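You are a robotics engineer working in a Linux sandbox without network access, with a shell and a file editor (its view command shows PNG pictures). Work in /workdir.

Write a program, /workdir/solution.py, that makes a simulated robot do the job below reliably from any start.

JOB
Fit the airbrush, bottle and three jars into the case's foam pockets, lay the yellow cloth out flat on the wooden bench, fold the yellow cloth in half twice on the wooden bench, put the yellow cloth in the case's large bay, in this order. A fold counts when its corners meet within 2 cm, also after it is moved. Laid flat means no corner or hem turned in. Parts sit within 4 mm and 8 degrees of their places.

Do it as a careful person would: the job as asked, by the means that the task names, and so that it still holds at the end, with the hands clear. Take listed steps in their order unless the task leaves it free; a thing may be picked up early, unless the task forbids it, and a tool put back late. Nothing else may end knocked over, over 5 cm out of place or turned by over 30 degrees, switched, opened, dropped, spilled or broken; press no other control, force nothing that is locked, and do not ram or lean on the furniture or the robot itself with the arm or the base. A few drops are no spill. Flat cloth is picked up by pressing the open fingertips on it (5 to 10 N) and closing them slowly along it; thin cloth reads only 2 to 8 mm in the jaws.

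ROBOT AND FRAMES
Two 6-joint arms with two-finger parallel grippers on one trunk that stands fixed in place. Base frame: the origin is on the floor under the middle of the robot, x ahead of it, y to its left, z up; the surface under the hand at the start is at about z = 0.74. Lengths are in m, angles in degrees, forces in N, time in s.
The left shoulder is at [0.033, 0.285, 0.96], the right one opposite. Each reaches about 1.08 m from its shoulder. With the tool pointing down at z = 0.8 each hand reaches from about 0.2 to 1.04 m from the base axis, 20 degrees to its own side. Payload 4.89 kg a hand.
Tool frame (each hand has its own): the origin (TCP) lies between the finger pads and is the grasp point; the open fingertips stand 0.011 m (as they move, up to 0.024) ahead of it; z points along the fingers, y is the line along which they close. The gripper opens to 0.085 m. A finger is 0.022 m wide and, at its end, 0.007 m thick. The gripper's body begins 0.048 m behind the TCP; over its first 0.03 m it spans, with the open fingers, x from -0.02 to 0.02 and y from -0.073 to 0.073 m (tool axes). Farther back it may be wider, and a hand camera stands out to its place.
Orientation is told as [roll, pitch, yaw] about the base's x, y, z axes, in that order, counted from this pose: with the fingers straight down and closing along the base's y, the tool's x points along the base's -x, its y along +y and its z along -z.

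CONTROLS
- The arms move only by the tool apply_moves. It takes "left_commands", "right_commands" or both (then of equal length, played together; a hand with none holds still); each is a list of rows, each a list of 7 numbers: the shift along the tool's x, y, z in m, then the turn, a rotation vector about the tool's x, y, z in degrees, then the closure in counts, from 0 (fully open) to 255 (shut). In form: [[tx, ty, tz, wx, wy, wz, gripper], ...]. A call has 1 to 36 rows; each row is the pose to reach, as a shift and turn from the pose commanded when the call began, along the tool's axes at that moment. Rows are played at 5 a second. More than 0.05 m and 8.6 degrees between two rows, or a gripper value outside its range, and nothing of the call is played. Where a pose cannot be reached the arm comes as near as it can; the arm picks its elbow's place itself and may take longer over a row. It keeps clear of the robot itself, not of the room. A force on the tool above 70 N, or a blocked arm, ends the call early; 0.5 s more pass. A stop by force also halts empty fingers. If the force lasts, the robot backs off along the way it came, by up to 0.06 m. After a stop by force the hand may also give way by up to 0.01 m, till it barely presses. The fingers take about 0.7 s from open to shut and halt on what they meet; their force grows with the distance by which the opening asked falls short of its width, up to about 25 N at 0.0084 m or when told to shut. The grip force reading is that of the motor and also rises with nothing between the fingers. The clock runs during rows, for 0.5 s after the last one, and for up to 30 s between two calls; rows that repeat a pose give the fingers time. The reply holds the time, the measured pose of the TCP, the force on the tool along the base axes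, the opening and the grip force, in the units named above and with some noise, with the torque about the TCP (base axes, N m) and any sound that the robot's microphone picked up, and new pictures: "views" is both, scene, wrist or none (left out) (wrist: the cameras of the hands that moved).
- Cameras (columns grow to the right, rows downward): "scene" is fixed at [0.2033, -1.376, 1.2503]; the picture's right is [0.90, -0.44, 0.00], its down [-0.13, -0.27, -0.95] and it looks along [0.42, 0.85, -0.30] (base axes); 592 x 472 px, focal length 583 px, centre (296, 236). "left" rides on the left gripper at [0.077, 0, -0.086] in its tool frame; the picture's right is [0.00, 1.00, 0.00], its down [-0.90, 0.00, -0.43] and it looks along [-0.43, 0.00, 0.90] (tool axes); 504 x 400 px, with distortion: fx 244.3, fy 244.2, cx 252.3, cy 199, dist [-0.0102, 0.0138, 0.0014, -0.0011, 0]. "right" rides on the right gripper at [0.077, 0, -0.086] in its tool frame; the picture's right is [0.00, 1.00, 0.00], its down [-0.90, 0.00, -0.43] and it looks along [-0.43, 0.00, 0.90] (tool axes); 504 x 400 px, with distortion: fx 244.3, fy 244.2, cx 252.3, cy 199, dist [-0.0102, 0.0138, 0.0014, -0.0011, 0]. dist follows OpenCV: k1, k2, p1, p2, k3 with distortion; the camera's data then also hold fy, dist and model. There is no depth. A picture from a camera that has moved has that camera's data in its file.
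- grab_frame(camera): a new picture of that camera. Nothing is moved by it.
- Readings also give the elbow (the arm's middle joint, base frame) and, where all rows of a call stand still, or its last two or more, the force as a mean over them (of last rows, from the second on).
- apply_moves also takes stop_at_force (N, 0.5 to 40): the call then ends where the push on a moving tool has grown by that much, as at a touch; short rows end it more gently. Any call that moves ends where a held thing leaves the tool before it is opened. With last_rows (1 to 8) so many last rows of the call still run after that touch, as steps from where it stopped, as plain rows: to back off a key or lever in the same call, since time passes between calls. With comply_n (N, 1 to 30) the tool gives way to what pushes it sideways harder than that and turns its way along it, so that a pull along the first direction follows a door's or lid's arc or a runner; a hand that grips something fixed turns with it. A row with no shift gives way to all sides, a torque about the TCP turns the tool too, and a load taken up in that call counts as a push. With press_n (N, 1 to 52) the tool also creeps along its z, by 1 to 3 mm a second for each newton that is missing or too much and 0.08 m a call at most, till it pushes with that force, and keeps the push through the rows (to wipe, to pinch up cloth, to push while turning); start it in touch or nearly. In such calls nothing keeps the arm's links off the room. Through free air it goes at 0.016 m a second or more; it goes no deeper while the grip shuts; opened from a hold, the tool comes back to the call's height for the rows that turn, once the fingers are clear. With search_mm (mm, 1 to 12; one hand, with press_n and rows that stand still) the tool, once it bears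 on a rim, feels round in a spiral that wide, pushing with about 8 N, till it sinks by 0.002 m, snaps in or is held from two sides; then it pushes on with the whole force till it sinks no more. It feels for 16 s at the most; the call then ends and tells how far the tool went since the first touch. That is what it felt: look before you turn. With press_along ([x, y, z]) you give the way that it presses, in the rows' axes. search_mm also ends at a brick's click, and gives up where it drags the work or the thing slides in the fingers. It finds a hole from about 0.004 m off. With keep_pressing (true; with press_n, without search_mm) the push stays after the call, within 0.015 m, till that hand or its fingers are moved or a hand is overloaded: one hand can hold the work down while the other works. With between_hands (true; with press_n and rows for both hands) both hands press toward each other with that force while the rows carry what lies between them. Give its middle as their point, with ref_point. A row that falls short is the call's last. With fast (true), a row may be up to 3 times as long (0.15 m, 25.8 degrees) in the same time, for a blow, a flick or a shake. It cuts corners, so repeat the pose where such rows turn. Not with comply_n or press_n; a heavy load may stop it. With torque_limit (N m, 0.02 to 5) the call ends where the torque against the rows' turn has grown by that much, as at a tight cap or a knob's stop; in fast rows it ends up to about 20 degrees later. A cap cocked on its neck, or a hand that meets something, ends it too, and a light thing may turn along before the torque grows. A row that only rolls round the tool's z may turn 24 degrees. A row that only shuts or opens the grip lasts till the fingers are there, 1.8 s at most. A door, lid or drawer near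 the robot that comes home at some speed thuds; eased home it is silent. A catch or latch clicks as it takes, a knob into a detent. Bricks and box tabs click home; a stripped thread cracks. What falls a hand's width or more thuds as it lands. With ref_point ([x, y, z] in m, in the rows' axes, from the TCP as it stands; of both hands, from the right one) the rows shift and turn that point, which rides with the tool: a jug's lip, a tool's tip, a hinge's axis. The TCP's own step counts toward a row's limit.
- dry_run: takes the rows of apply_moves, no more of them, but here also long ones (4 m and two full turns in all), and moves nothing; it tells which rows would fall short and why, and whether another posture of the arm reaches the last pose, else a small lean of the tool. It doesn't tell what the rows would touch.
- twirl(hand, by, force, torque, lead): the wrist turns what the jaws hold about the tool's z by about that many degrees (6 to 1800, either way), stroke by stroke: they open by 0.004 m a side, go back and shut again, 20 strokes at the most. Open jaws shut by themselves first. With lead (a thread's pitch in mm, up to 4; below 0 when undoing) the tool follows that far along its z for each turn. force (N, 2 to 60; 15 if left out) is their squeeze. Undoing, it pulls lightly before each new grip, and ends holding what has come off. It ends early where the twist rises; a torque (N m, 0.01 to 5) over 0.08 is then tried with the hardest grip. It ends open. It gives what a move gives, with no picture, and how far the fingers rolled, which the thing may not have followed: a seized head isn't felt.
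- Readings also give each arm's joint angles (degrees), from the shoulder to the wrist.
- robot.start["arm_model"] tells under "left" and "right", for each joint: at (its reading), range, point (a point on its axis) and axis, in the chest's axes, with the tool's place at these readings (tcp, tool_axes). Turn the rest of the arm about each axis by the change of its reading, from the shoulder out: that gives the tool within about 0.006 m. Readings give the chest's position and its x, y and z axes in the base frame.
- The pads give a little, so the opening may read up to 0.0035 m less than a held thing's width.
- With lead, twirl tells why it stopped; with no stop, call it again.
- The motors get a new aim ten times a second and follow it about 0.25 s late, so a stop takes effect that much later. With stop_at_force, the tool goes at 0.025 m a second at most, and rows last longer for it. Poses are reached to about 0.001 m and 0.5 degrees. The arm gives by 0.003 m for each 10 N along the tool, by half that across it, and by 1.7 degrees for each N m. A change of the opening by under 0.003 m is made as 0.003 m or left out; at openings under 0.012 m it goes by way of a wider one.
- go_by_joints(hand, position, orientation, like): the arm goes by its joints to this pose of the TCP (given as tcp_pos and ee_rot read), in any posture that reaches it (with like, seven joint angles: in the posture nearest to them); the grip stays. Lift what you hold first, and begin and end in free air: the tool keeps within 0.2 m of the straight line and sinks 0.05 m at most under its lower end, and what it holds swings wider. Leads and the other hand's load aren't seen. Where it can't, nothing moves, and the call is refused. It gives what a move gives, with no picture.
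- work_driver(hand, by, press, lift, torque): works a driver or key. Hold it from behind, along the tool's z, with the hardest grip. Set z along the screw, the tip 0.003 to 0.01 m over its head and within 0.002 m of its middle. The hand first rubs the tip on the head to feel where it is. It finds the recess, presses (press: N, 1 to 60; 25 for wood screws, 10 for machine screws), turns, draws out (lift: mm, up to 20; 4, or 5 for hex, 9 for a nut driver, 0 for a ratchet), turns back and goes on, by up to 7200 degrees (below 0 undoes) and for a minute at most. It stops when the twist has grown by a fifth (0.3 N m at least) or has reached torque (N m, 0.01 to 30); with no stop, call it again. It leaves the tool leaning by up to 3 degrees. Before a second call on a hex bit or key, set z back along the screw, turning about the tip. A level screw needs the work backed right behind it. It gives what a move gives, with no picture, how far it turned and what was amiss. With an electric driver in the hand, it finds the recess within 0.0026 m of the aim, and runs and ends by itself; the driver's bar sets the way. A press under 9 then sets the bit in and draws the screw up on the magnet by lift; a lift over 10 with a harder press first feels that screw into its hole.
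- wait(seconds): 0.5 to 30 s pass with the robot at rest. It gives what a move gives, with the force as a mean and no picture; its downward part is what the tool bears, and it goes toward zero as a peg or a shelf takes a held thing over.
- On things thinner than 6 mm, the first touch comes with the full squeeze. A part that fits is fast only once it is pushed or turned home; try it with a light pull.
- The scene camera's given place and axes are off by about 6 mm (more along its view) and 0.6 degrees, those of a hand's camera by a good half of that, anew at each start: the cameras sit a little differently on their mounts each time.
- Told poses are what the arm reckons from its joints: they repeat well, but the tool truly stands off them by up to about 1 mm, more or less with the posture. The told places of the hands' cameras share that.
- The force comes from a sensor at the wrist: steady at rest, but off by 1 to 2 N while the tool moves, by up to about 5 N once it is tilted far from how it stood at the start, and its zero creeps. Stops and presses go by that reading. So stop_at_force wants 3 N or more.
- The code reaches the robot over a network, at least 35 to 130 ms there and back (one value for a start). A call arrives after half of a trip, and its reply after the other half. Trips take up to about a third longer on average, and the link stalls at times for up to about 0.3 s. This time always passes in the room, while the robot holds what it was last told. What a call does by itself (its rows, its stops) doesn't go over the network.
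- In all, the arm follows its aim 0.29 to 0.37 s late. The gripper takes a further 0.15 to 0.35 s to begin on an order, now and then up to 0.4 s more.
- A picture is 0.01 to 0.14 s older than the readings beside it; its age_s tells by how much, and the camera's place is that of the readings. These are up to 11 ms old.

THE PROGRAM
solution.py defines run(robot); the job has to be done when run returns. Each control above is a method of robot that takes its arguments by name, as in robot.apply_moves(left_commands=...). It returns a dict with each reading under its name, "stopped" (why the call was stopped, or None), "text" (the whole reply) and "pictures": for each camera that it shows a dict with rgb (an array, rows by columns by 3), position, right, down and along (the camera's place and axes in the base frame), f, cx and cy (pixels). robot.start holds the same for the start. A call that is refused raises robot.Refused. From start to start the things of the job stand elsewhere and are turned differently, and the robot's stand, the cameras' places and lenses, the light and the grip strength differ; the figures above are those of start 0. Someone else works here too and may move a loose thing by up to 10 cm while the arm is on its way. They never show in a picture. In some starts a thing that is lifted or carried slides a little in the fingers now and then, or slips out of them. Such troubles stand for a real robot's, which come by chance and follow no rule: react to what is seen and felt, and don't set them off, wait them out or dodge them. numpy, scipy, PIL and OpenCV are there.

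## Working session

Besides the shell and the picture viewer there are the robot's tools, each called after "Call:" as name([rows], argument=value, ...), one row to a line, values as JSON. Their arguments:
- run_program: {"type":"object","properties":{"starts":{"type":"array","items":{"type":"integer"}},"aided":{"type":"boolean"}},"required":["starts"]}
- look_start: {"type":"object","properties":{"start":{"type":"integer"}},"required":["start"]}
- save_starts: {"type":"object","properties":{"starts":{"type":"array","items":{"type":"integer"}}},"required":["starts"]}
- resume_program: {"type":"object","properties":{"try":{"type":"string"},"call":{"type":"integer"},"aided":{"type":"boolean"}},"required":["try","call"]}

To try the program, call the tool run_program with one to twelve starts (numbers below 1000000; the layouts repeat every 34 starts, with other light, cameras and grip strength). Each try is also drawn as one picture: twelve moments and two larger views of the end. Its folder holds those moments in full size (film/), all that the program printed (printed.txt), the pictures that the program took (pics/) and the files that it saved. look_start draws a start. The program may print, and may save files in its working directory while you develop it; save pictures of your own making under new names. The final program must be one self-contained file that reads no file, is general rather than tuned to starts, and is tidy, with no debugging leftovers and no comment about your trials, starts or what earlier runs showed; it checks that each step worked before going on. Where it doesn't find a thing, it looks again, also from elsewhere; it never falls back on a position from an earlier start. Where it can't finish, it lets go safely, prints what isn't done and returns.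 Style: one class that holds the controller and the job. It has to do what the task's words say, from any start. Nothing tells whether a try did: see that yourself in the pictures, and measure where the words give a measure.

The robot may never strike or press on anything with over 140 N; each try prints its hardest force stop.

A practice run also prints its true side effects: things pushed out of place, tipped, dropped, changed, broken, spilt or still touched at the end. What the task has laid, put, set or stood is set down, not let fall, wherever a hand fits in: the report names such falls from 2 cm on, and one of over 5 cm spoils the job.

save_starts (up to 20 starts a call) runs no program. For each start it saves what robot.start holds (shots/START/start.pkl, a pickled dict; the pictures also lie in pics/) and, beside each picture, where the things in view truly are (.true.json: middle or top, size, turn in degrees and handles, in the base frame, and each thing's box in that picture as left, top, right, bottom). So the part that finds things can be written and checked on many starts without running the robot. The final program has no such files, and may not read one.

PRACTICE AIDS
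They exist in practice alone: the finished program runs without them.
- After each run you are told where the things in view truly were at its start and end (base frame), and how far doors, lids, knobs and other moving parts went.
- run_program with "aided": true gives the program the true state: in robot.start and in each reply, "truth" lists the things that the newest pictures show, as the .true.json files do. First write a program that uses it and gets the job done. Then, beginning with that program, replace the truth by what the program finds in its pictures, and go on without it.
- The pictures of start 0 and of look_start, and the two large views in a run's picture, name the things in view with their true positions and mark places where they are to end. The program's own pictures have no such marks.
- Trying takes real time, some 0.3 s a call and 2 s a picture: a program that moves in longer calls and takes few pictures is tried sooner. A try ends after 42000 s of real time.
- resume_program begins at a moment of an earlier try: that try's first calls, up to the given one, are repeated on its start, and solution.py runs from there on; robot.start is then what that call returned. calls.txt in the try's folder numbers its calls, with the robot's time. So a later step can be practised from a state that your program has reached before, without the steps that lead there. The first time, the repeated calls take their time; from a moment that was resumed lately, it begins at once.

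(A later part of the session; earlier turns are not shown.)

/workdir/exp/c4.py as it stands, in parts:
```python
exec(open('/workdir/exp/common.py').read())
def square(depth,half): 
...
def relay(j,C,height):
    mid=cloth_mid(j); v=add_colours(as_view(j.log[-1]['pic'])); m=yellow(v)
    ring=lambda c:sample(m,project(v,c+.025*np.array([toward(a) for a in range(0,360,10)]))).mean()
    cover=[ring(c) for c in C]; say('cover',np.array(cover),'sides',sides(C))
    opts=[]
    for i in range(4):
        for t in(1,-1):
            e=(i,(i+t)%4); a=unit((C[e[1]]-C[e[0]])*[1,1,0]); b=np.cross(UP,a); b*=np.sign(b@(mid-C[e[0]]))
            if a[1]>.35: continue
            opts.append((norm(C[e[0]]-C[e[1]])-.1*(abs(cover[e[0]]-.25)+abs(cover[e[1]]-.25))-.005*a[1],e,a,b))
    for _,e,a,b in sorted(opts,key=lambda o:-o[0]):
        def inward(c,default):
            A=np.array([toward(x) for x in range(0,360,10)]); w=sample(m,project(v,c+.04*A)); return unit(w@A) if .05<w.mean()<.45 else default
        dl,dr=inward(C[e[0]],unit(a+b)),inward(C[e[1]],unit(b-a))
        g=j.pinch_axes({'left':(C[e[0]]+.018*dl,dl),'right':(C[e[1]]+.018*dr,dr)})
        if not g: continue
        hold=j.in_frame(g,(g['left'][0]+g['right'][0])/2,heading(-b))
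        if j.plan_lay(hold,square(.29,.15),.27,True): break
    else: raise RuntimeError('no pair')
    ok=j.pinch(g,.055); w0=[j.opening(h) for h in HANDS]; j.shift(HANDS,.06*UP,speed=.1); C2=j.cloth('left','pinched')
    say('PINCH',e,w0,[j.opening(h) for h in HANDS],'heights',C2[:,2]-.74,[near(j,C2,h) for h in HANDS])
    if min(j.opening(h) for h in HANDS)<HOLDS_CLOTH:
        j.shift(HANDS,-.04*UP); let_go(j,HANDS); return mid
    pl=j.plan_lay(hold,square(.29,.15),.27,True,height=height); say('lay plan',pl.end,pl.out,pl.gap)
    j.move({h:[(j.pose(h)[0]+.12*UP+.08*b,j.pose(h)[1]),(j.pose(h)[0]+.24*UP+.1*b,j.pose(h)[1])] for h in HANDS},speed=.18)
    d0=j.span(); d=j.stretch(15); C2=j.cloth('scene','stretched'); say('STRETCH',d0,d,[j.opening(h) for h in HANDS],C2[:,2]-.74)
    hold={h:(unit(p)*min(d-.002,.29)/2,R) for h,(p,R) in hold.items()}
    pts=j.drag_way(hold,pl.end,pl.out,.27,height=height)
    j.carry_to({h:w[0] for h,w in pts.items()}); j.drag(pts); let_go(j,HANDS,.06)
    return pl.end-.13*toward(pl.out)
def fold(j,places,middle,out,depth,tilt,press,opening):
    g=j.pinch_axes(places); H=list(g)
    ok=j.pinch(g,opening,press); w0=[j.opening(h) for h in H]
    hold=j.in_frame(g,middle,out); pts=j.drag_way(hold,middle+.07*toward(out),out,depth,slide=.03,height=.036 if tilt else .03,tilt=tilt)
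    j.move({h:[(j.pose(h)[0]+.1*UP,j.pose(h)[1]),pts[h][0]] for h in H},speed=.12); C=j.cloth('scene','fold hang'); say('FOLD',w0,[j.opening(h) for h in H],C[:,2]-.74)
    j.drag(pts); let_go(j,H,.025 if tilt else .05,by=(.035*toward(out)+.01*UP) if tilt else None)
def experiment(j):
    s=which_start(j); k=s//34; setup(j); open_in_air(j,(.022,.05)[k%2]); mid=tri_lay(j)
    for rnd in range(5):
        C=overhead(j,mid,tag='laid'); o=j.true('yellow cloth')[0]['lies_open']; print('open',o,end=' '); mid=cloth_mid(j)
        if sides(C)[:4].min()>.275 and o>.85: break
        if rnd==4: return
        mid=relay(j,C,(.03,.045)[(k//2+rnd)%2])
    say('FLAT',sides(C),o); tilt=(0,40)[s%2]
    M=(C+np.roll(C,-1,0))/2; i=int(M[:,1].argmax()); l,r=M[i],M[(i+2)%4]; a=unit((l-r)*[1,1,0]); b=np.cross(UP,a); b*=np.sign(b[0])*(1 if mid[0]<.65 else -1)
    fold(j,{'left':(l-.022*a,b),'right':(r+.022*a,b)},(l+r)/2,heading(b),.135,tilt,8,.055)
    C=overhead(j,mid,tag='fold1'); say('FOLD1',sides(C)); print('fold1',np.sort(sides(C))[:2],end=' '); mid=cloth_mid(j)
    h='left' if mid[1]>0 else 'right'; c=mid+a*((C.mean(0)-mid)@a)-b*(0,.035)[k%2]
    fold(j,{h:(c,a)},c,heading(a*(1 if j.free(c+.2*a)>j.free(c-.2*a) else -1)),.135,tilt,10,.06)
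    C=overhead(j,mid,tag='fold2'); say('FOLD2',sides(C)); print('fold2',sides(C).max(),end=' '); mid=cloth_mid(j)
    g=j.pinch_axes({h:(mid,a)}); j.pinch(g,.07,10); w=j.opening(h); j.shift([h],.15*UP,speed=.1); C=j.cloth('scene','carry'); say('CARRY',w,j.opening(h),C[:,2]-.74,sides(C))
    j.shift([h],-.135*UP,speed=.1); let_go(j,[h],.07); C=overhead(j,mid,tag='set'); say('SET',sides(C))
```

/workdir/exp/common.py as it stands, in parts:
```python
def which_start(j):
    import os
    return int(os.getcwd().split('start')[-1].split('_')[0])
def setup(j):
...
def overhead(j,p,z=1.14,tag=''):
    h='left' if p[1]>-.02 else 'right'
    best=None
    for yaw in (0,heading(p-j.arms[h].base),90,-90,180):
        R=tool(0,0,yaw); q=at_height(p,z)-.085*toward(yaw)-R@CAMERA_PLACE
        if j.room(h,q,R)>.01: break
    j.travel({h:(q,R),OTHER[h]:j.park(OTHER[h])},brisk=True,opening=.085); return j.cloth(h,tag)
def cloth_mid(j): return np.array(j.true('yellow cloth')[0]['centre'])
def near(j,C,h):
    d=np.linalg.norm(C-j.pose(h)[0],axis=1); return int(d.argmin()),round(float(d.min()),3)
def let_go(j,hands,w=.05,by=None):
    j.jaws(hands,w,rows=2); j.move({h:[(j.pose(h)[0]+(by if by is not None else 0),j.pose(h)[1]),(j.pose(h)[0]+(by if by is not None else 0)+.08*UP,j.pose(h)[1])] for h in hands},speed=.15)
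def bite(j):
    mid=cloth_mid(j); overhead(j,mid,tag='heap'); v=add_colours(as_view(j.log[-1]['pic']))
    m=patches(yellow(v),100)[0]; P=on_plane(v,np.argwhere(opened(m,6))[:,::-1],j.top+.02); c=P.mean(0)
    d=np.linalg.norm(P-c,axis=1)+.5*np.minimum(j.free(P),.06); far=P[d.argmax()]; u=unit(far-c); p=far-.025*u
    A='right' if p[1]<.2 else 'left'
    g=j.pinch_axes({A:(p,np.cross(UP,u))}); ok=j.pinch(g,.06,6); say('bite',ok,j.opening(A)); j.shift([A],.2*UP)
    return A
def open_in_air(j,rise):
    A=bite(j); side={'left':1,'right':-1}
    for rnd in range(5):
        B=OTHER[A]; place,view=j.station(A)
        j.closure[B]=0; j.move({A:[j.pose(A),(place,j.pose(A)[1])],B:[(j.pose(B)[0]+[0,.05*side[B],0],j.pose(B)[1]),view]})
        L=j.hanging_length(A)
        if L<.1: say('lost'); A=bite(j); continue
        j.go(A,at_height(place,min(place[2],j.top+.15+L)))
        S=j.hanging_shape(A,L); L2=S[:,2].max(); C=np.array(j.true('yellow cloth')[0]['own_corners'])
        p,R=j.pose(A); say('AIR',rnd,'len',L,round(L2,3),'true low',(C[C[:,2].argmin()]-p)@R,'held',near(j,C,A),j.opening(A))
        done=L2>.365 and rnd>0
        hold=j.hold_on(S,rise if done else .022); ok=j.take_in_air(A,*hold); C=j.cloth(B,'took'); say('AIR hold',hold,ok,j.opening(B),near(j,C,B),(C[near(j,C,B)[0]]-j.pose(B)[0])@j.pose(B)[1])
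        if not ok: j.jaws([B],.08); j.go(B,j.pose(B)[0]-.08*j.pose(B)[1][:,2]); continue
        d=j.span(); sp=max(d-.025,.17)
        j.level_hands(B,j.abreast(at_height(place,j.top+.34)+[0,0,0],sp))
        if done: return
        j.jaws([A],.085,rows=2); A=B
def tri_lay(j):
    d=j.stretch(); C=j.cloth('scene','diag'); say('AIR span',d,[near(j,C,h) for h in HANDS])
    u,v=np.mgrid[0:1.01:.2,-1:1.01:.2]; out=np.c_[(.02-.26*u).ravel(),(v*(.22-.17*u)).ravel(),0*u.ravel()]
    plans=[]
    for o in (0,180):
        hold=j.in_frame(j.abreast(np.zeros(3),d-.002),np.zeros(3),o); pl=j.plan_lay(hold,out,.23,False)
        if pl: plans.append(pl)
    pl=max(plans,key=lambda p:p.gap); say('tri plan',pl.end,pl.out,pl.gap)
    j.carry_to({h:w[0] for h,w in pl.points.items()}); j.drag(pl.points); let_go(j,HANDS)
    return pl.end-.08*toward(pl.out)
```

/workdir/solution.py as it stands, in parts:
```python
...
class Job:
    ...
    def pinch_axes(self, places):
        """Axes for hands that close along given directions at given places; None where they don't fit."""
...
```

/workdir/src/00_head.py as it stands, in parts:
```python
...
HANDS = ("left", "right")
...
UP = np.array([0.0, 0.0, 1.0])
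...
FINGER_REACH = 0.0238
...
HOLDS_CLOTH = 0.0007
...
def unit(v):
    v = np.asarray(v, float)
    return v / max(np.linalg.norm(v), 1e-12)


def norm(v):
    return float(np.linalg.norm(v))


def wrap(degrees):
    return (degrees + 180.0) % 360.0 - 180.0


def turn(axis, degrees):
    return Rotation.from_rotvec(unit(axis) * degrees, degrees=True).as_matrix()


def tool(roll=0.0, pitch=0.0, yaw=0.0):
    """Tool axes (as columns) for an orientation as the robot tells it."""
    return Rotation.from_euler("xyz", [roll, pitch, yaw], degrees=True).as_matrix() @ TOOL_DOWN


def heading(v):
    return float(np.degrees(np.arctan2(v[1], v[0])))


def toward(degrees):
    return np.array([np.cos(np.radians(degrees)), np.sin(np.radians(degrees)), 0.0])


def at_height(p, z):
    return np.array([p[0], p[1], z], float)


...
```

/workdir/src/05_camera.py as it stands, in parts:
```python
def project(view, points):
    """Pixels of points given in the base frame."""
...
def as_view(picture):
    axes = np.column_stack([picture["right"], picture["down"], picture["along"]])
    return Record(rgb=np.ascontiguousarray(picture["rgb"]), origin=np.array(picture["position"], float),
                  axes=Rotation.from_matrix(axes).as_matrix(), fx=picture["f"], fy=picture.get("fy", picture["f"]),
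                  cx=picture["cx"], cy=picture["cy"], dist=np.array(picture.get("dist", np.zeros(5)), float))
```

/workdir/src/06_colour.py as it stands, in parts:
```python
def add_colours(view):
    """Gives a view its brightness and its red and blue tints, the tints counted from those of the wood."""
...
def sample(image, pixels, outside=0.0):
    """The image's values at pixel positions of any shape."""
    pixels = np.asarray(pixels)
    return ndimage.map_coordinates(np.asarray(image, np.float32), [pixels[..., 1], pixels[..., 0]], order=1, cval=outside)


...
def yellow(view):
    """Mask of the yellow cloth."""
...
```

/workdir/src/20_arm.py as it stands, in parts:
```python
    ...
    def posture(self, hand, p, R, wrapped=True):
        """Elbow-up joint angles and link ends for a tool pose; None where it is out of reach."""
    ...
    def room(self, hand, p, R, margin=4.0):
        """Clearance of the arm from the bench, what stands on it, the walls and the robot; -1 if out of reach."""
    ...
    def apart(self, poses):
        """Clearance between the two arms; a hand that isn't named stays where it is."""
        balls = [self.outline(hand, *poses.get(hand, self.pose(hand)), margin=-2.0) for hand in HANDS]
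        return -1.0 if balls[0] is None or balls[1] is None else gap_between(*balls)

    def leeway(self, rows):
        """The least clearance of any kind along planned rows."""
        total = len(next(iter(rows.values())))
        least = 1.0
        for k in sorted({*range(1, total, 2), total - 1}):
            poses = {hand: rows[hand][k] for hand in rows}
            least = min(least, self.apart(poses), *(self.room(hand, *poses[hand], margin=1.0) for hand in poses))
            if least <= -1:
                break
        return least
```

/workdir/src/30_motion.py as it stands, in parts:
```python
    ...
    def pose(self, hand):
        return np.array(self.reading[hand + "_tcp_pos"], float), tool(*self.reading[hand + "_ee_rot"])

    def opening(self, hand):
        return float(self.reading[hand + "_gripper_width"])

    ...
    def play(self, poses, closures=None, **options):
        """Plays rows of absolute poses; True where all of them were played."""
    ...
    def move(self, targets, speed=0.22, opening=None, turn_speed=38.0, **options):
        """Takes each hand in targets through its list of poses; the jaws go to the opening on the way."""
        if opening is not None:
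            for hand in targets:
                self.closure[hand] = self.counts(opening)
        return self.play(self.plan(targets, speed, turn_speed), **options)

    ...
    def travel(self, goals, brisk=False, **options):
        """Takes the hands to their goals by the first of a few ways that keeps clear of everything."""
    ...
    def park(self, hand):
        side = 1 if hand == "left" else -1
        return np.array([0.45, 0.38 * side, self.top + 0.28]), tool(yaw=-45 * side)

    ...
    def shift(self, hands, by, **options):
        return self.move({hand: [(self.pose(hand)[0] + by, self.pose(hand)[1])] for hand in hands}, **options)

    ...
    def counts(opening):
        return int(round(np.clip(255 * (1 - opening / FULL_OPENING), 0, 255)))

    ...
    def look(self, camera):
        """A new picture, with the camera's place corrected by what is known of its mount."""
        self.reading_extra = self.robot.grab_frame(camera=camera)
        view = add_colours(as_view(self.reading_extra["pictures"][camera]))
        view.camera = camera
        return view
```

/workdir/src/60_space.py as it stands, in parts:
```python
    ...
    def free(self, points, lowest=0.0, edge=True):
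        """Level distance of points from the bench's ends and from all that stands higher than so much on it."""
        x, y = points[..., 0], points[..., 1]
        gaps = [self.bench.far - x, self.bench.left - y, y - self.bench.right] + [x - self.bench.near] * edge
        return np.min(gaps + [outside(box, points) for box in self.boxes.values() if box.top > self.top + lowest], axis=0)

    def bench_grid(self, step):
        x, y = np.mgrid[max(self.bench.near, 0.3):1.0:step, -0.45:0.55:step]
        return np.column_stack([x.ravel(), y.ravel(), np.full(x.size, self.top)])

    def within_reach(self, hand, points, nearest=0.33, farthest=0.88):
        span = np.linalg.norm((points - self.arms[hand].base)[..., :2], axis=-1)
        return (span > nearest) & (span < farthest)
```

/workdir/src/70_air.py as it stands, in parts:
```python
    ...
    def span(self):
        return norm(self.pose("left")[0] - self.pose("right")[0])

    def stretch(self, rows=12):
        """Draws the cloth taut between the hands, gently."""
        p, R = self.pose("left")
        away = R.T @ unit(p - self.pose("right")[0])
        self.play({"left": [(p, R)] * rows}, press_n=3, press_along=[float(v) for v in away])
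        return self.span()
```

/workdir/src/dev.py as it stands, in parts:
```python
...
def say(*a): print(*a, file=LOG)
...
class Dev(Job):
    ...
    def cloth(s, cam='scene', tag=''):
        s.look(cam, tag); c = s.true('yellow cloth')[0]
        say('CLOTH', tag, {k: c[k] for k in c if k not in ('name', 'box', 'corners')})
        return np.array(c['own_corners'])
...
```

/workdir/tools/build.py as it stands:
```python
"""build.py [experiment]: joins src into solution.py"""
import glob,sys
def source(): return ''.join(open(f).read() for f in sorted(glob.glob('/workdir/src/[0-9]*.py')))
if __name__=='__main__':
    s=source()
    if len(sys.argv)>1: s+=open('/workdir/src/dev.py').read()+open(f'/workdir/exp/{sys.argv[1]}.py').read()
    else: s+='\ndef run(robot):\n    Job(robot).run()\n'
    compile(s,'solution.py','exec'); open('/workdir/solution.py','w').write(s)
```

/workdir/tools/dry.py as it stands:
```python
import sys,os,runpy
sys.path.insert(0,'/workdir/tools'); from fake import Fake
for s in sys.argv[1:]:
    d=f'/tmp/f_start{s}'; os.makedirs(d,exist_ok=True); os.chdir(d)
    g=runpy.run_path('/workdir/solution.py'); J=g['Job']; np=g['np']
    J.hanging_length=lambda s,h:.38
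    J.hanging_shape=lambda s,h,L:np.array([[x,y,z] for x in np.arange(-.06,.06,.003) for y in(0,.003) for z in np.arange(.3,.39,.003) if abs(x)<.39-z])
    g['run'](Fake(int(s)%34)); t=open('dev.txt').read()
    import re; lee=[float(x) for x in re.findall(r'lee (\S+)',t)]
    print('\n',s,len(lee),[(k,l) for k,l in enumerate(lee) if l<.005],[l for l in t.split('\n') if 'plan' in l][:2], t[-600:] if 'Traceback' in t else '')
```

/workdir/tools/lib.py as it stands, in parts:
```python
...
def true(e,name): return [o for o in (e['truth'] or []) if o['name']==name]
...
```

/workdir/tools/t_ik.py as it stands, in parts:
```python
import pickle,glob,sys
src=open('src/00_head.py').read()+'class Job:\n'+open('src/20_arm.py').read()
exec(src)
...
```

View /workdir/v/a.png

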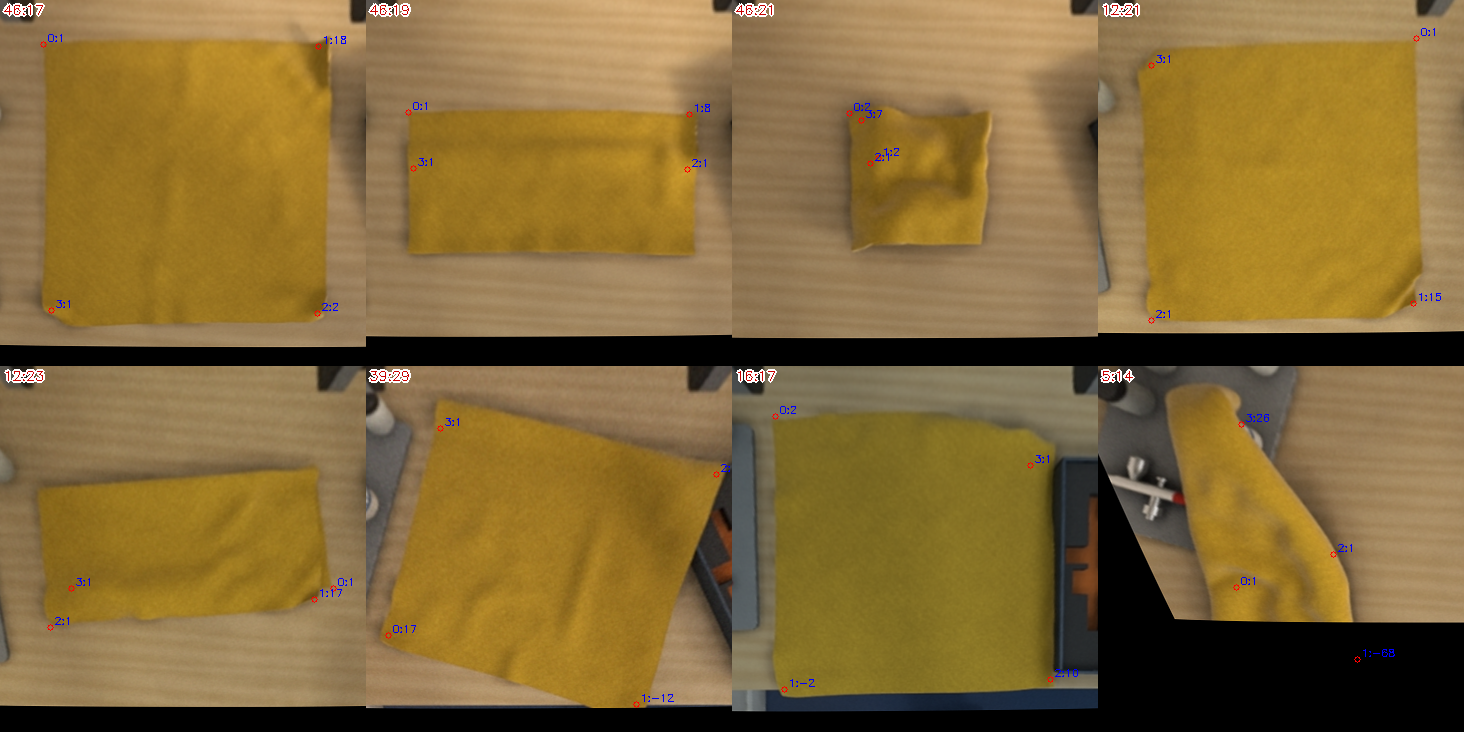

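```bash
cd /workdir && python3 - <<'E'
s=open('src/20_arm.py').read()
old=s[s.index("    def leeway(self"):]
new='''    def leeway(self, rows):
        """The least clearance of any kind along planned rows; -1 where a wrist would have to unwind."""
        total = len(next(iter(rows.values())))
        least, rolls = 1.0, None
        for k in sorted({*range(0, total, 1 + total // 12), total - 1}):
            poses = {hand: rows[hand][k] for hand in rows}
            least = min(least, self.apart(poses), *(self.room(hand, *poses[hand], margin=2.0) for hand in poses))
            if least <= -1:
                break
            before, rolls = rolls, np.array([self.posture(hand, *poses[hand]).joints[5] for hand in poses])
            if before is not None and np.abs(rolls - before).max() > 180:
                return -1.0
        return least

'''
open('src/20_arm.py','w').write(s.replace(old,new))
E
cat > src/75_lay.py <<'E'
    # ------------------------------------------------------------------ pinching and laying

    def pinch(self, grips, opening, press=8, drift=None):
        """Pinches the lying cloth. While its jaws close, a hand drifts by so much, to let one finger stand still."""
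        for hand in grips:
            self.closure[hand] = self.counts(opening)
        goals = {hand: self.park(hand) for hand in HANDS}
        goals.update({hand: (p + 0.06 * UP, R) for hand, (p, R) in grips.items()})
        self.travel(goals, brisk=True)
        self.move({hand: [(p + 0.008 * UP, R)] for hand, (p, R) in grips.items()}, speed=0.07)
        share = [0.0] * 4 + list(np.linspace(0, 1, 9)[1:]) + [1.0] * 2
        rows = {hand: [(self.pose(hand)[0] + t * (drift[hand] if drift else 0), self.pose(hand)[1]) for t in share]
                for hand in grips}
        self.play(rows, {hand: [round(self.closure[hand] + t * (255 - self.closure[hand])) for t in share] for hand in grips},
                  press_n=press)
        self.shift(list(grips), 0.025 * UP, speed=0.06)
        return all(self.opening(hand) > HOLDS_CLOTH for hand in grips)

    def unpinch(self, outward, opening, pull=0.01, press=5):
        """Sets the pinched pleats down and draws them flat, opening the jaws with the fingertips on the cloth."""
        self.move({hand: [(at_height(self.pose(hand)[0] - 0.012 * way, self.top + FINGER_REACH + 0.004), self.pose(hand)[1])]
                   for hand, way in outward.items()}, speed=0.04)
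        share = [0.0] * 3 + list(np.linspace(0, 1, 8)[1:]) + [1.0]
        rows = {hand: [(self.pose(hand)[0] + t * (opening / 2 + 0.012 + pull) * way, self.pose(hand)[1]) for t in share]
                for hand, way in outward.items()}
        self.play(rows, {hand: [self.counts(t * opening) for t in share] for hand in outward}, press_n=press)
        self.shift(list(outward), 0.07 * UP, speed=0.12)

    def grip_choices(self, places):
        """Poses for hands that close along given directions at given places, the roomiest first."""
        found = []
        for flips in itertools.product((-90, 90), repeat=len(places)):
            grips = {hand: (at_height(p, self.top + FINGER_REACH), tool(yaw=heading(closing) + flip))
                     for (hand, (p, closing)), flip in zip(places.items(), flips)}
            gap = min(self.apart({**{hand: self.park(hand) for hand in HANDS}, **grips}),
                      *(self.room(hand, *grips[hand], margin=2.5) for hand in grips))
            if gap > 0.004:
                roll = sum(max(abs(self.posture(hand, *grips[hand]).joints[5]) - 100, 0) for hand in grips)
                found.append((min(self.apart(grips), 0.1) * (len(grips) - 1) - 0.001 * roll, grips))
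        return [grips for _, grips in sorted(found, key=lambda entry: -entry[0])]

    @staticmethod
    def in_frame(poses, out):
        """Poses as seen from their middle, looking in the direction out."""
        frame, middle = turn(UP, out), np.mean([p for p, _ in poses.values()], axis=0)
        return {hand: (frame.T @ (p - middle) * [1, 1, 0], frame.T @ R) for hand, (p, R) in poses.items()}

    def drag_way(self, hold, end, out, depth, slide=0.08, height=0.045, tilt=0.0):
        """Waypoints that lay down cloth hanging so deep under the fingers, trailing as they move in the direction out."""
        frame, touch = turn(UP, out), depth + FINGER_REACH
        steps = [(-depth - slide, touch + 0.03, 0), (-depth - slide + 0.005, touch + 0.012, 0), (-depth, touch - 0.02, 0),
                 (-0.02, height + 0.008, tilt), (0.0, height, tilt)]
        return {hand: [(at_height(end + frame @ (p + [x, 0, 0]), self.top + z), frame @ turn([0, 1, 0], lean) @ R)
                       for x, z, lean in steps] for hand, (p, R) in hold.items()}

    def plan_lay(self, grips, facing, outline, depth, final, **way):
        """Finds where to lay what the hands hold. The outline is seen from their middle, looking as they will drag."""
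        grid, hold = self.bench_grid(0.015), self.in_frame(grips, facing)
        found = []
        for out in range(-180, 180, 10):
            frame, ends = turn(UP, out), grid
            if abs(wrap(out - facing)) > 120 or (len(hold) == 2 and unit(frame @ (hold["left"][0] - hold["right"][0]))[1] < -0.01):
                continue
            for hand, (p, _) in hold.items():
                ends = ends[self.within_reach(hand, ends + frame @ p, 0.33, 0.9)
                            & self.within_reach(hand, ends + frame @ (p - [depth + 0.08, 0, 0]), 0.3, 0.85)]
            if len(ends):
                lying = ends[:, None] + outline @ frame.T
                gap = np.minimum(self.free(lying, 0.0 if final else 0.02).min(axis=1),
                                 self.free(lying - 0.07 * toward(out), 0.02, edge=False).min(axis=1) + 0.02)
                merit = np.minimum(gap, 0.045) + 0.1 * np.minimum(self.free(lying).min(axis=1), 0.08)
                merit -= 0.01 * abs(np.sin(np.radians(out))) + 0.03 * np.linalg.norm(lying.mean(axis=1)[:, :2] - [0.62, 0], axis=1)
                found += [(merit[k], gap[k], ends[k], out) for k in np.argsort(-merit)[:12]]
        for _, gap, end, out in sorted(found, key=lambda entry: -entry[0])[:100]:
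            points = self.drag_way(hold, end, out, depth, **way)
            if self.leeway({hand: [(grips[hand][0] + 0.05 * UP, grips[hand][1])] + points[hand] for hand in hold}) > 0.008:
                return Record(hold=hold, points=points, end=end, out=out, gap=gap)
        return None

    def carry_to(self, goals):
        """Carries the cloth between both hands to their goals, turning the pair as one."""
        start = {hand: self.pose(hand) for hand in HANDS}
        middles = [(poses["left"][0] + poses["right"][0]) / 2 for poses in (start, goals)]
        lines = [poses["left"][0] - poses["right"][0] for poses in (start, goals)]
        swing = wrap(heading(lines[1]) - heading(lines[0]))
        targets = {hand: [] for hand in HANDS}
        for t in np.linspace(0, 1, 2 + int(abs(swing) / 15))[1:]:
            line = toward(heading(lines[0]) + t * swing) * (norm(lines[0]) + t * (norm(lines[1]) - norm(lines[0])))
            for hand, side in zip(HANDS, (0.5, -0.5)):
                targets[hand].append((middles[0] + t * (middles[1] - middles[0]) + side * line,
                                      turn(UP, (t - 1) * swing) @ goals[hand][1]))
        return self.move(targets, speed=0.18)

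    def drag(self, points):
        return (self.move({hand: way[1:-1] for hand, way in points.items()}, speed=0.12)
                and self.move({hand: way[-1:] for hand, way in points.items()}, speed=0.06))

E
python3 - <<'E'
s=open('/workdir/exp/common.py').read()
s=s.replace("g=j.pinch_axes({A:(p,np.cross(UP,u))}); ok=j.pinch(g,.06,6)","g=j.grip_choices({A:(p,np.cross(UP,u))})[0]; ok=j.pinch(g,.06,6)")
s=s.replace("done=L2>.365 and rnd>0","done=L2>.37 and rnd>0").replace("j.top+.34)","j.top+.38)")
a=s.index("def tri_lay"); s=s[:a]+'''def tri_lay(j):
    d=j.stretch(); C=j.cloth('scene','diag'); say('AIR span',d,[near(j,C,h) for h in HANDS],C[:,2].min()-j.pose('left')[0][2])
    u,v=np.mgrid[0:1.01:.2,-1:1.01:.2]; out=np.c_[(.02-.27*u).ravel(),(v*(.24-.19*u)).ravel(),0*u.ravel()]
    g={h:j.pose(h) for h in HANDS}
    pl=max([p for p in (j.plan_lay(g,o,out,.22,False,height=.032) for o in (0,180)) if p],key=lambda p:p.gap); say('tri plan',pl.end,pl.out,pl.gap)
    j.carry_to({h:w[0] for h,w in pl.points.items()}); j.drag(pl.points); let_go(j,HANDS)
    return pl.end-.08*toward(pl.out)
def square(depth,half=.165):
    u,v=np.mgrid[0:1.01:.125,-1:1.01:.25]; return np.c_[(.33*(1-u)-depth).ravel(),(v*half).ravel(),0*u.ravel()]
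def sides(C): return np.array([norm(C[i]-C[(i+1)%4]) for i in range(4)]+[norm(C[0]-C[2]),norm(C[1]-C[3])])
'''
open('/workdir/exp/common.py','w').write(s)
E
cat > exp/c5.py <<'E'
exec(open('/workdir/exp/common.py').read())
def relay(j,C,V,first):
    mid=cloth_mid(j); v=add_colours(as_view(j.log[-1]['pic'])); m=yellow(v)
    A=np.array([toward(x) for x in range(0,360,10)])
    cover=[sample(m,project(v,c+.025*A)).mean() for c in C]
    opts=[]
    for i in range(4):
        for t in(1,-1):
            e=(i,(i+t)%4); a=unit((C[e[1]]-C[e[0]])*[1,1,0]); b=np.cross(UP,a); b*=np.sign(b@(mid-C[e[0]]))
            if a[1]>.2: continue
            opts.append((norm(C[e[0]]-C[e[1]])-.1*(abs(cover[e[0]]-.25)+abs(cover[e[1]]-.25))*first-.05*a[1],e,a,b))
    w=(.045,.045,.05)[V]; depth=(.27,.285,.30)[V]; pl=None
    for _,e,a,b in sorted(opts,key=lambda o:-o[0]):
        way={'left':(b,unit(a+b),unit(a+b))[V],'right':(b,unit(b-a),unit(b-a))[V]}
        places={h:(C[k]+(.014,.018,-.005)[V]*way[h]+w/2*way[h]+(V==0)*.016*a*sg,way[h]) for h,k,sg in zip(HANDS,e,(1,-1))}
        for g in j.grip_choices(places)[:2]:
            g2={h:(p+w/2*way[h],R) for h,(p,R) in g.items()}
            pl=j.plan_lay(g2,heading(-b),square(depth),depth,True)
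            if pl: break
        if pl and pl.gap>0: break
    if not pl: raise RuntimeError('no pair')
    ok=j.pinch(g,w,8,{h:w/2*way[h] for h in HANDS}); C2=j.cloth('left','pinched'); j.look('right','pinched')
    say('PINCH V',V,e,[j.opening(h) for h in HANDS],[(C2[k]-j.pose(h)[0])@np.column_stack([way[h],np.cross(UP,way[h]),UP]) for h,k in zip(HANDS,e)])
    if not ok:
        j.shift(HANDS,-.02*UP); let_go(j,HANDS); return mid
    j.move({h:[(j.pose(h)[0]+.12*UP+.08*b,j.pose(h)[1]),(at_height(j.pose(h)[0]+.14*b,j.top+depth+.055),j.pose(h)[1])] for h in HANDS},speed=.18)
    d0=j.span(); d=j.stretch(10); C2=j.cloth('scene','stretched'); say('STRETCH',d0,d,C2[:,2]-j.pose('left')[0][2],pl.end,pl.out,pl.gap)
    hold={h:(unit(p)*(d-.002)/2,R) for h,(p,R) in pl.hold.items()}
    pts=j.drag_way(hold,pl.end,pl.out,depth)
    j.carry_to({h:w[0] for h,w in pts.items()}); j.drag(pts); j.cloth('left','dragged')
    Rz=turn(UP,pl.out-heading(-b)); j.unpinch({h:-Rz@way[h] for h in HANDS},w,pull=(.01,.003,.003)[V])
    return pl.end-.13*toward(pl.out)
def fold(j,places,out,tilt,press,opening):
    g=j.grip_choices(places)[0]; H=list(g); middle=np.mean([p for p,R in g.values()],0)
    ok=j.pinch(g,opening,press); depth=.165-opening/2
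    pts=j.drag_way(j.in_frame(g,out),middle+.08*toward(out),out,depth,slide=.06,height=.036 if tilt else .03,tilt=tilt)
    j.move({h:[(at_height(j.pose(h)[0],pts[h][0][0][2]),j.pose(h)[1]),pts[h][0]] for h in H},speed=.12); C=j.cloth('scene','fold hang'); say('FOLD',tilt,[j.opening(h) for h in H],C[:,2]-j.pose(H[0])[0][2],(C-j.pose(H[0])[0])@toward(out))
    j.drag(pts); let_go(j,H,.025 if tilt else .05,by=(.035*toward(out)+.01*UP) if tilt else None)
def experiment(j):
    s=which_start(j); k=s//34; setup(j); open_in_air(j,.022); mid=tri_lay(j)
    for rnd in range(6):
        C=overhead(j,mid,tag='laid'); o=j.true('yellow cloth')[0]['lies_open']; print('open',o,end=' '); mid=cloth_mid(j); say('LAID',o,sides(C),C[:,2]-.74)
        if sides(C)[:4].min()>.305 and o>.93 and rnd>=3: break
        if rnd==5: return
        mid=relay(j,C,(k+rnd)%3,rnd==0)
    tilt=(0,35)[k%2]
    M=(C+np.roll(C,-1,0))/2; i=int(M[:,1].argmax()); l,r=M[i],M[(i+2)%4]; a=unit((l-r)*[1,1,0]); b=np.cross(UP,a); b*=np.sign(b[0])*(1 if mid[0]<.65 else -1)
    fold(j,{'left':(l-.022*a,b),'right':(r+.022*a,b)},heading(b),tilt,8,.05)
    C=overhead(j,mid,tag='fold1'); F=np.column_stack([a,b,UP]); say('FOLD1',((C-C[0])@F).tolist().__repr__() and ((C-C[0])@F).ravel()); print('fold1',np.sort(sides(C))[:2],end=' '); mid=cloth_mid(j)
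    h='left' if mid[1]>0 else 'right'; c=mid+a*((C.mean(0)-mid)@a); a*=(1 if j.free(c+.2*a)>j.free(c-.2*a) else -1)
    fold(j,{h:(c,a)},heading(a),tilt,10,.055)
    C=overhead(j,mid,tag='fold2'); say('FOLD2',((C-C[0])@np.column_stack([a,b,UP])).ravel()); print('fold2',sides(C).max(),end=' '); mid=cloth_mid(j)
    for n in range(2):
        V=(k+n)%3; K=C.mean(0); way=(unit(a+b),a,-a)[V]; w=.06
        p=(K+.02*way,K+.04*b+.02*a,mid+.085*a-.022*a)[V]
        g=j.grip_choices({h:(p,way)})[0]; g={h:(g[h][0]+.004*UP,turn(np.cross(way,UP),5)@g[h][1])}
        j.pinch(g,w,10,{h:w/2*way}); depth=(.18,.115,.115)[V]; out=heading(-way); g={h:j.pose(h)}
        pts=j.drag_way(j.in_frame(g,out),g[h][0],out,depth,slide=.05)
        j.move({h:[(at_height(g[h][0]+depth/2*way,pts[h][0][0][2]),g[h][1]),pts[h][0]]},speed=.12); C=j.cloth('scene','carry'); say('CARRY',V,j.opening(h),C[:,2]-j.pose(h)[0][2],sides(C).max())
        j.drag(pts); j.unpinch({h:-way},w); C=overhead(j,mid,tag='set'); say('SET',((C-C[0])@np.column_stack([a,b,UP])).ravel()); mid=cloth_mid(j)
        if sides(C).max()>.05: break
E
python3 tools/build.py c5 && sed -i 's/    g\[.run.\](Fake(int(s)%34))/    F=Fake(int(s)%34); c=[o for o in F.start["truth"] if o["name"]=="yellow cloth"][0]; m=c["centre"]; c["own_corners"]=[[m[0]+a*.165,m[1]+b*.165,.741] for a,b in((1,1),(1,-1),(-1,-1),(-1,1))]; c["lies_open"]=1; g["run"](F)/' tools/dry.py && time python3 tools/dry.py 12 46 80 6 40 13 4 17
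```

```text
open 1 open 1 open 1 open 1 fold1 [0.33 0.33] fold2 0.46669047558312143 
 12 96 [] ['tri plan [ 0.525 -0.015  0.74 ] -180 0.05089265730584129'] 
open 1 open 1 open 1 open 1 fold1 [0.33 0.33] fold2 0.46669047558312143 
 46 96 [(83, -1.0)] ['tri plan [ 0.525 -0.015  0.74 ] -180 0.05089265730584129'] 
open 1 open 1 open 1 open 1 fold1 [0.33 0.33] fold2 0.46669047558312143 
 80 96 [] ['tri plan [ 0.525 -0.015  0.74 ] -180 0.05089265730584129'] 
open 1 open 1 open 1 open 1 fold1 [0.33 0.33] fold2 0.46669047558312143 
 6 96 [(62, 0.003)] ['tri plan [0.675 0.165 0.74 ] 50 0.014011191304015801'] 
open 1 open 1 open 1 open 1 fold1 [0.33 0.33] fold2 0.46669047558312143 
 40 96 [(49, 0.003), (71, -1.0), (72, -1.0), (73, -1.0), (74, -1.0)] ['tri plan [0.675 0.165 0.74 ] 50 0.014011191304015801'] 
open 1 open 1 open 1 open 1 fold1 [0.33 0.33] fold2 0.46669047558312143 
 13 96 [(37, -1.0)] ['tri plan [0.88  0.105 0.74 ] 0 0.05161917056318063'] 
open 1 open 1 open 1 open 1 fold1 [0.33 0.33] fold2 0.4666904755831215 
 4 96 [(8, -0.004), (71, 0.002), (72, 0.002)] ['tri plan [0.905 0.045 0.74 ] -10 0.05527562385106885'] 
open 1 open 1 open 1 open 1 fold1 [0.33 0.33] fold2 0.4666904755831215 
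 17 96 [(8, -1.0), (15, -0.005), (36, -1.0), (37, -1.0)] ['tri plan [0.875 0.06  0.74 ] -10 0.04867634886445858'] 
real	0m58.174s
user	0m56.948s
sys	0m1.271s
```

Call:
run_program(starts=[12,46,80,114,148,6,38], aided=true)

```text
start 12: the program ran to its end; ended at 327 s after 149 calls; force stops 0; side effects: none; picture: runs/008_start12/film.png
truly, at the start (base frame, m): airbrush case middle [0.681, -0.431, 0.755], turned -158.0 degrees; airbrush middle [0.538, 0.312, 0.755], turned -79.0 degrees; mixing jar middle [0.636, 0.482, 0.756], turned -173.0 degrees; mixing jar middle [0.573, 0.471, 0.756], turned -171.0 degrees; mixing jar middle [0.735, 0.217, 0.763], turned 26.0 degrees; cleaner bottle middle [0.702, 0.351, 0.79], turned -102.0 degrees; yellow cloth middle [0.691, 0.009, 0.765], its own corners [[0.661, -0.017, 0.744], [0.746, -0.104, 0.741], [0.694, 0.101, 0.775], [0.652, 0.119, 0.741]], 21% lying open; wooden bench top [0.845, -0.005, 0.74], turned -90.0 degrees; case's large bay top [0.705, -0.492, 0.744], turned -158.0 degrees; airbrush board middle [0.603, 0.325, 0.744], turned -79.0 degrees
truly, at the end (base frame, m): airbrush case middle [0.681, -0.431, 0.755], turned -158.0 degrees; airbrush middle [0.538, 0.312, 0.755], turned -79.0 degrees; mixing jar middle [0.573, 0.471, 0.756], turned -171.0 degrees; mixing jar middle [0.735, 0.217, 0.763], turned 26.0 degrees; cleaner bottle middle [0.702, 0.351, 0.79], turned -102.0 degrees; yellow cloth middle [0.643, -0.006, 0.749], its own corners [[0.551, 0.035, 0.742], [0.613, 0.05, 0.741], [0.603, 0.073, 0.741], [0.593, 0.056, 0.741]], 25% lying open; wooden bench top [0.845, -0.005, 0.74], turned -90.0 degrees; case's large bay top [0.705, -0.492, 0.744], turned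 -158.0 degrees
open 0.5 open 0.93 open 0.91 open 0.95 open 1.0 fold1 [0.008 0.011] fold2 0.057078892771321284

start 46: the program ran to its end; ended at 106 s after 47 calls; force stops 0; side effects: none; picture: runs/008_start46/film.png
truly, at the start (base frame, m): airbrush case middle [0.681, -0.431, 0.755], turned -158.0 degrees; airbrush middle [0.538, 0.312, 0.755], turned -79.0 degrees; mixing jar middle [0.636, 0.482, 0.756], turned -173.0 degrees; mixing jar middle [0.573, 0.471, 0.756], turned -171.0 degrees; mixing jar middle [0.735, 0.217, 0.763], turned 26.0 degrees; cleaner bottle middle [0.702, 0.351, 0.79], turned -102.0 degrees; yellow cloth middle [0.691, 0.009, 0.765], its own corners [[0.661, -0.017, 0.744], [0.746, -0.104, 0.741], [0.694, 0.101, 0.775], [0.652, 0.119, 0.741]], 21% lying open; wooden bench top [0.845, -0.005, 0.74], turned -90.0 degrees; case's large bay top [0.705, -0.492, 0.744], turned -158.0 degrees; airbrush board middle [0.603, 0.325, 0.744], turned -79.0 degrees
truly, at the end (base frame, m): airbrush case middle [0.681, -0.431, 0.755], turned -158.0 degrees; airbrush middle [0.538, 0.312, 0.755], turned -79.0 degrees; mixing jar middle [0.636, 0.482, 0.756], turned -173.0 degrees; mixing jar middle [0.573, 0.471, 0.756], turned -171.0 degrees; mixing jar middle [0.735, 0.217, 0.763], turned 26.0 degrees; cleaner bottle middle [0.702, 0.351, 0.79], turned -102.0 degrees; yellow cloth middle [0.685, -0.029, 0.748], its own corners [[0.641, 0.099, 0.743], [0.601, -0.176, 0.755], [0.576, 0.017, 0.762], [0.889, 0.07, 0.75]], 43% lying open; wooden bench top [0.845, -0.005, 0.74], turned -90.0 degrees; case's large bay top [0.705, -0.492, 0.744], turned -158.0 degrees
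open 0.43 ERR RuntimeError('no pair')

start 80: the program ran to its end; ended at 205 s after 102 calls; force stops 0; side effects: none; picture: runs/008_start80/film.png
truly, at the start (base frame, m): airbrush case middle [0.681, -0.43, 0.755], turned -158.0 degrees; airbrush middle [0.538, 0.312, 0.755], turned -79.0 degrees; mixing jar middle [0.636, 0.482, 0.756], turned -173.0 degrees; mixing jar middle [0.572, 0.471, 0.756], turned -171.0 degrees; mixing jar middle [0.735, 0.218, 0.763], turned 26.0 degrees; cleaner bottle middle [0.702, 0.351, 0.79], turned -102.0 degrees; yellow cloth middle [0.691, 0.01, 0.765], its own corners [[0.661, -0.016, 0.744], [0.746, -0.104, 0.741], [0.694, 0.101, 0.775], [0.652, 0.119, 0.741]], 21% lying open; wooden bench top [0.845, -0.005, 0.74], turned -90.0 degrees; case's large bay top [0.705, -0.492, 0.744], turned -158.0 degrees; airbrush board middle [0.603, 0.325, 0.744], turned -79.0 degrees
truly, at the end (base frame, m): airbrush case middle [0.681, -0.43, 0.755], turned -158.0 degrees; airbrush middle [0.538, 0.312, 0.755], turned -79.0 degrees; mixing jar middle [0.636, 0.482, 0.756], turned -173.0 degrees; mixing jar middle [0.572, 0.471, 0.756], turned -171.0 degrees; mixing jar middle [0.735, 0.218, 0.763], turned 26.0 degrees; cleaner bottle middle [0.702, 0.351, 0.79], turned -102.0 degrees; yellow cloth middle [0.55, -0.03, 0.749], its own corners [[0.586, -0.107, 0.748], [0.492, -0.229, 0.741], [0.574, -0.09, 0.742], [0.493, 0.151, 0.742]], 38% lying open; wooden bench top [0.845, -0.005, 0.74], turned -90.0 degrees; case's large bay top [0.705, -0.492, 0.744], turned -158.0 degrees
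open 0.4 open 0.41 open 0.4 open 0.4 open 0.41 open 0.38

start 114: the program ran to its end; ended at 212 s after 109 calls; force stops 0; side effects: none; picture: runs/008_start114/film.png
truly, at the start (base frame, m): airbrush case middle [0.681, -0.431, 0.755], turned -158.0 degrees; airbrush middle [0.538, 0.312, 0.755], turned -79.0 degrees; mixing jar middle [0.636, 0.482, 0.756], turned -173.0 degrees; mixing jar middle [0.573, 0.471, 0.756], turned -171.0 degrees; mixing jar middle [0.735, 0.217, 0.763], turned 26.0 degrees; cleaner bottle middle [0.702, 0.351, 0.79], turned -102.0 degrees; yellow cloth middle [0.691, 0.009, 0.765], its own corners [[0.661, -0.017, 0.744], [0.746, -0.104, 0.741], [0.694, 0.101, 0.775], [0.652, 0.119, 0.741]], 21% lying open; wooden bench top [0.845, -0.005, 0.74], turned -90.0 degrees; case's large bay top [0.705, -0.492, 0.744], turned -158.0 degrees; airbrush board middle [0.603, 0.325, 0.744], turned -79.0 degrees; teal club t-shirt middle [0.947, 0.382, 0.784], its own corners (two of the hem, then the upper outer ends) [[0.853, 0.374, 0.743], [0.958, 0.401, 0.742], [0.866, 0.254, 0.752], [0.878, 0.442, 0.741]], the middle of its top edge [1.057, 0.351, 0.744], 12% lying open
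truly, at the end (base frame, m): airbrush case middle [0.681, -0.431, 0.755], turned -158.0 degrees; airbrush middle [0.538, 0.312, 0.755], turned -79.0 degrees; mixing jar middle [0.636, 0.482, 0.756], turned -173.0 degrees; mixing jar middle [0.573, 0.471, 0.756], turned -171.0 degrees; mixing jar middle [0.735, 0.217, 0.763], turned 26.0 degrees; cleaner bottle middle [0.702, 0.351, 0.79], turned -102.0 degrees; yellow cloth middle [0.735, -0.033, 0.752], its own corners [[0.601, 0.011, 0.741], [0.681, -0.116, 0.742], [0.902, -0.112, 0.741], [0.791, 0.116, 0.741]], 53% lying open; wooden bench top [0.845, -0.005, 0.74], turned -90.0 degrees; case's large bay top [0.705, -0.492, 0.744], turned -158.0 degrees
open 0.51 open 0.52 open 0.51 open 0.5 open 0.49 open 0.53

start 148: the program ran to its end; ended at 388 s after 186 calls; force stops 0; side effects: none; picture: runs/008_start148/film.png
truly, at the start (base frame, m): airbrush case middle [0.681, -0.43, 0.755], turned -158.0 degrees; airbrush middle [0.538, 0.312, 0.755], turned -79.0 degrees; mixing jar middle [0.636, 0.482, 0.756], turned -173.0 degrees; mixing jar middle [0.572, 0.471, 0.756], turned -171.0 degrees; mixing jar middle [0.735, 0.218, 0.763], turned 26.0 degrees; cleaner bottle middle [0.702, 0.351, 0.79], turned -102.0 degrees; yellow cloth middle [0.691, 0.01, 0.765], its own corners [[0.661, -0.016, 0.744], [0.746, -0.104, 0.741], [0.694, 0.101, 0.775], [0.652, 0.119, 0.741]], 21% lying open; wooden bench top [0.845, -0.005, 0.74], turned -90.0 degrees; case's large bay top [0.705, -0.492, 0.744], turned -158.0 degrees; airbrush board middle [0.603, 0.325, 0.744], turned -79.0 degrees; hut roof middle [0.768, -0.745, 0.772], turned -90.0 degrees; end wall middle [0.84, -0.745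, 0.776], turned -90.0 degrees; door wall middle [0.892, -0.745, 0.776], turned -90.0 degrees
truly, at the end (base frame, m): airbrush case middle [0.681, -0.43, 0.755], turned -158.0 degrees; airbrush middle [0.538, 0.312, 0.755], turned -79.0 degrees; mixing jar middle [0.636, 0.482, 0.756], turned -173.0 degrees; mixing jar middle [0.572, 0.471, 0.756], turned -171.0 degrees; mixing jar middle [0.735, 0.218, 0.763], turned 26.0 degrees; cleaner bottle middle [0.702, 0.351, 0.79], turned -102.0 degrees; yellow cloth middle [0.595, -0.038, 0.753], its own corners [[0.561, 0.037, 0.741], [0.549, 0.014, 0.743], [0.537, 0.081, 0.742], [0.567, 0.052, 0.746]], 26% lying open; wooden bench top [0.845, -0.005, 0.74], turned -90.0 degrees; case's large bay top [0.705, -0.492, 0.744], turned -158.0 degrees
open 0.56 open 0.99 open 0.98 open 1.0 fold1 [0.008 0.022] fold2 0.020712315177207986

start 6: the program ran to its end; ended at 251 s after 130 calls; force stops 0; side effects: none; picture: runs/008_start6/film.png
truly, at the start (base frame, m): airbrush case middle [0.675, -0.267, 0.755], turned 177.0 degrees; airbrush middle [0.533, 0.445, 0.755], turned -92.0 degrees; mixing jar middle [0.62, 0.537, 0.771], turned 6.0 degrees; mixing jar middle [0.624, 0.294, 0.757], turned 167.0 degrees; mixing jar middle [0.722, 0.291, 0.756], turned -171.0 degrees; cleaner bottle middle [0.615, 0.419, 0.79], turned -169.0 degrees; yellow cloth middle [0.636, 0.163, 0.766], its own corners [[0.624, 0.143, 0.745], [0.706, 0.057, 0.746], [0.611, 0.211, 0.787], [0.609, 0.29, 0.741]], 21% lying open; wooden bench top [0.845, 0.095, 0.74], turned -90.0 degrees; case's large bay top [0.671, -0.333, 0.744], turned 177.0 degrees; airbrush board middle [0.599, 0.443, 0.744], turned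 -92.0 degrees; teal club t-shirt middle [0.947, 0.482, 0.784], its own corners (two of the hem, then the upper outer ends) [[0.853, 0.474, 0.743], [0.958, 0.501, 0.742], [0.866, 0.354, 0.752], [0.878, 0.542, 0.741]], the middle of its top edge [1.057, 0.451, 0.744], 12% lying open
truly, at the end (base frame, m): airbrush case middle [0.675, -0.267, 0.755], turned 177.0 degrees; airbrush middle [0.533, 0.445, 0.755], turned -92.0 degrees; mixing jar middle [0.62, 0.537, 0.771], turned 6.0 degrees; mixing jar middle [0.627, 0.292, 0.756], turned 178.0 degrees; mixing jar middle [0.719, 0.292, 0.756], turned -172.0 degrees; cleaner bottle middle [0.615, 0.419, 0.79], turned -169.0 degrees; yellow cloth middle [0.674, 0.086, 0.747], its own corners [[0.783, -0.06, 0.741], [0.798, 0.245, 0.741], [0.763, 0.033, 0.755], [0.462, -0.002, 0.743]], 55% lying open; wooden bench top [0.845, 0.095, 0.74], turned -90.0 degrees; case's large bay top [0.671, -0.333, 0.744], turned 177.0 degrees
open 0.52 open 0.44 open 0.51 open 0.5 open 0.51 open 0.55

start 38: the program ran to its end; ended at 112 s after 89 calls; force stops 0; side effects: polish cloth is still touched; picture: runs/008_start38/film.png
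truly, at the start (base frame, m): airbrush case middle [0.549, -0.249, 0.755], turned -4.0 degrees; airbrush middle [0.479, 0.435, 0.755], turned -90.0 degrees; mixing jar middle [0.59, 0.586, 0.756], turned 174.0 degrees; mixing jar middle [0.523, 0.291, 0.756], turned 178.0 degrees; mixing jar middle [0.554, 0.493, 0.771], turned 97.0 degrees; cleaner bottle middle [0.717, 0.281, 0.759], turned -136.0 degrees; yellow cloth middle [0.605, 0.13, 0.768], its own corners [[0.584, 0.122, 0.745], [0.64, 0.034, 0.741], [0.594, 0.212, 0.773], [0.559, 0.239, 0.741]], 19% lying open; wooden bench top [0.745, 0.095, 0.74], turned -90.0 degrees; case's large bay top [0.554, -0.183, 0.744], turned -4.0 degrees; airbrush board middle [0.545, 0.435, 0.744], turned -90.0 degrees; teal club t-shirt middle [0.847, 0.482, 0.784], its own corners (two of the hem, then the upper outer ends) [[0.753, 0.474, 0.743], [0.858, 0.502, 0.742], [0.766, 0.354, 0.752], [0.778, 0.542, 0.741]], the middle of its top edge [0.957, 0.451, 0.744], 12% lying open
truly, at the end (base frame, m): airbrush case middle [0.549, -0.249, 0.755], turned -4.0 degrees; airbrush middle [0.479, 0.435, 0.755], turned -90.0 degrees; mixing jar middle [0.59, 0.586, 0.756], turned 174.0 degrees; mixing jar middle [0.523, 0.291, 0.756], turned 178.0 degrees; mixing jar middle [0.554, 0.493, 0.771], turned 97.0 degrees; cleaner bottle middle [0.717, 0.281, 0.759], turned -136.0 degrees; yellow cloth middle [0.542, 0.099, 1.048], its own corners [[0.463, 0.093, 0.97], [0.511, 0.051, 1.115], [0.628, 0.09, 0.981], [0.543, 0.12, 0.883]], 13% lying open; wooden bench top [0.745, 0.095, 0.74], turned -90.0 degrees; case's large bay top [0.554, -0.183, 0.744], turned -4.0 degrees; airbrush board middle [0.545, 0.435, 0.744],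 turned -90.0 degrees
ERR ValueError('max() iterable argument is empty')
```

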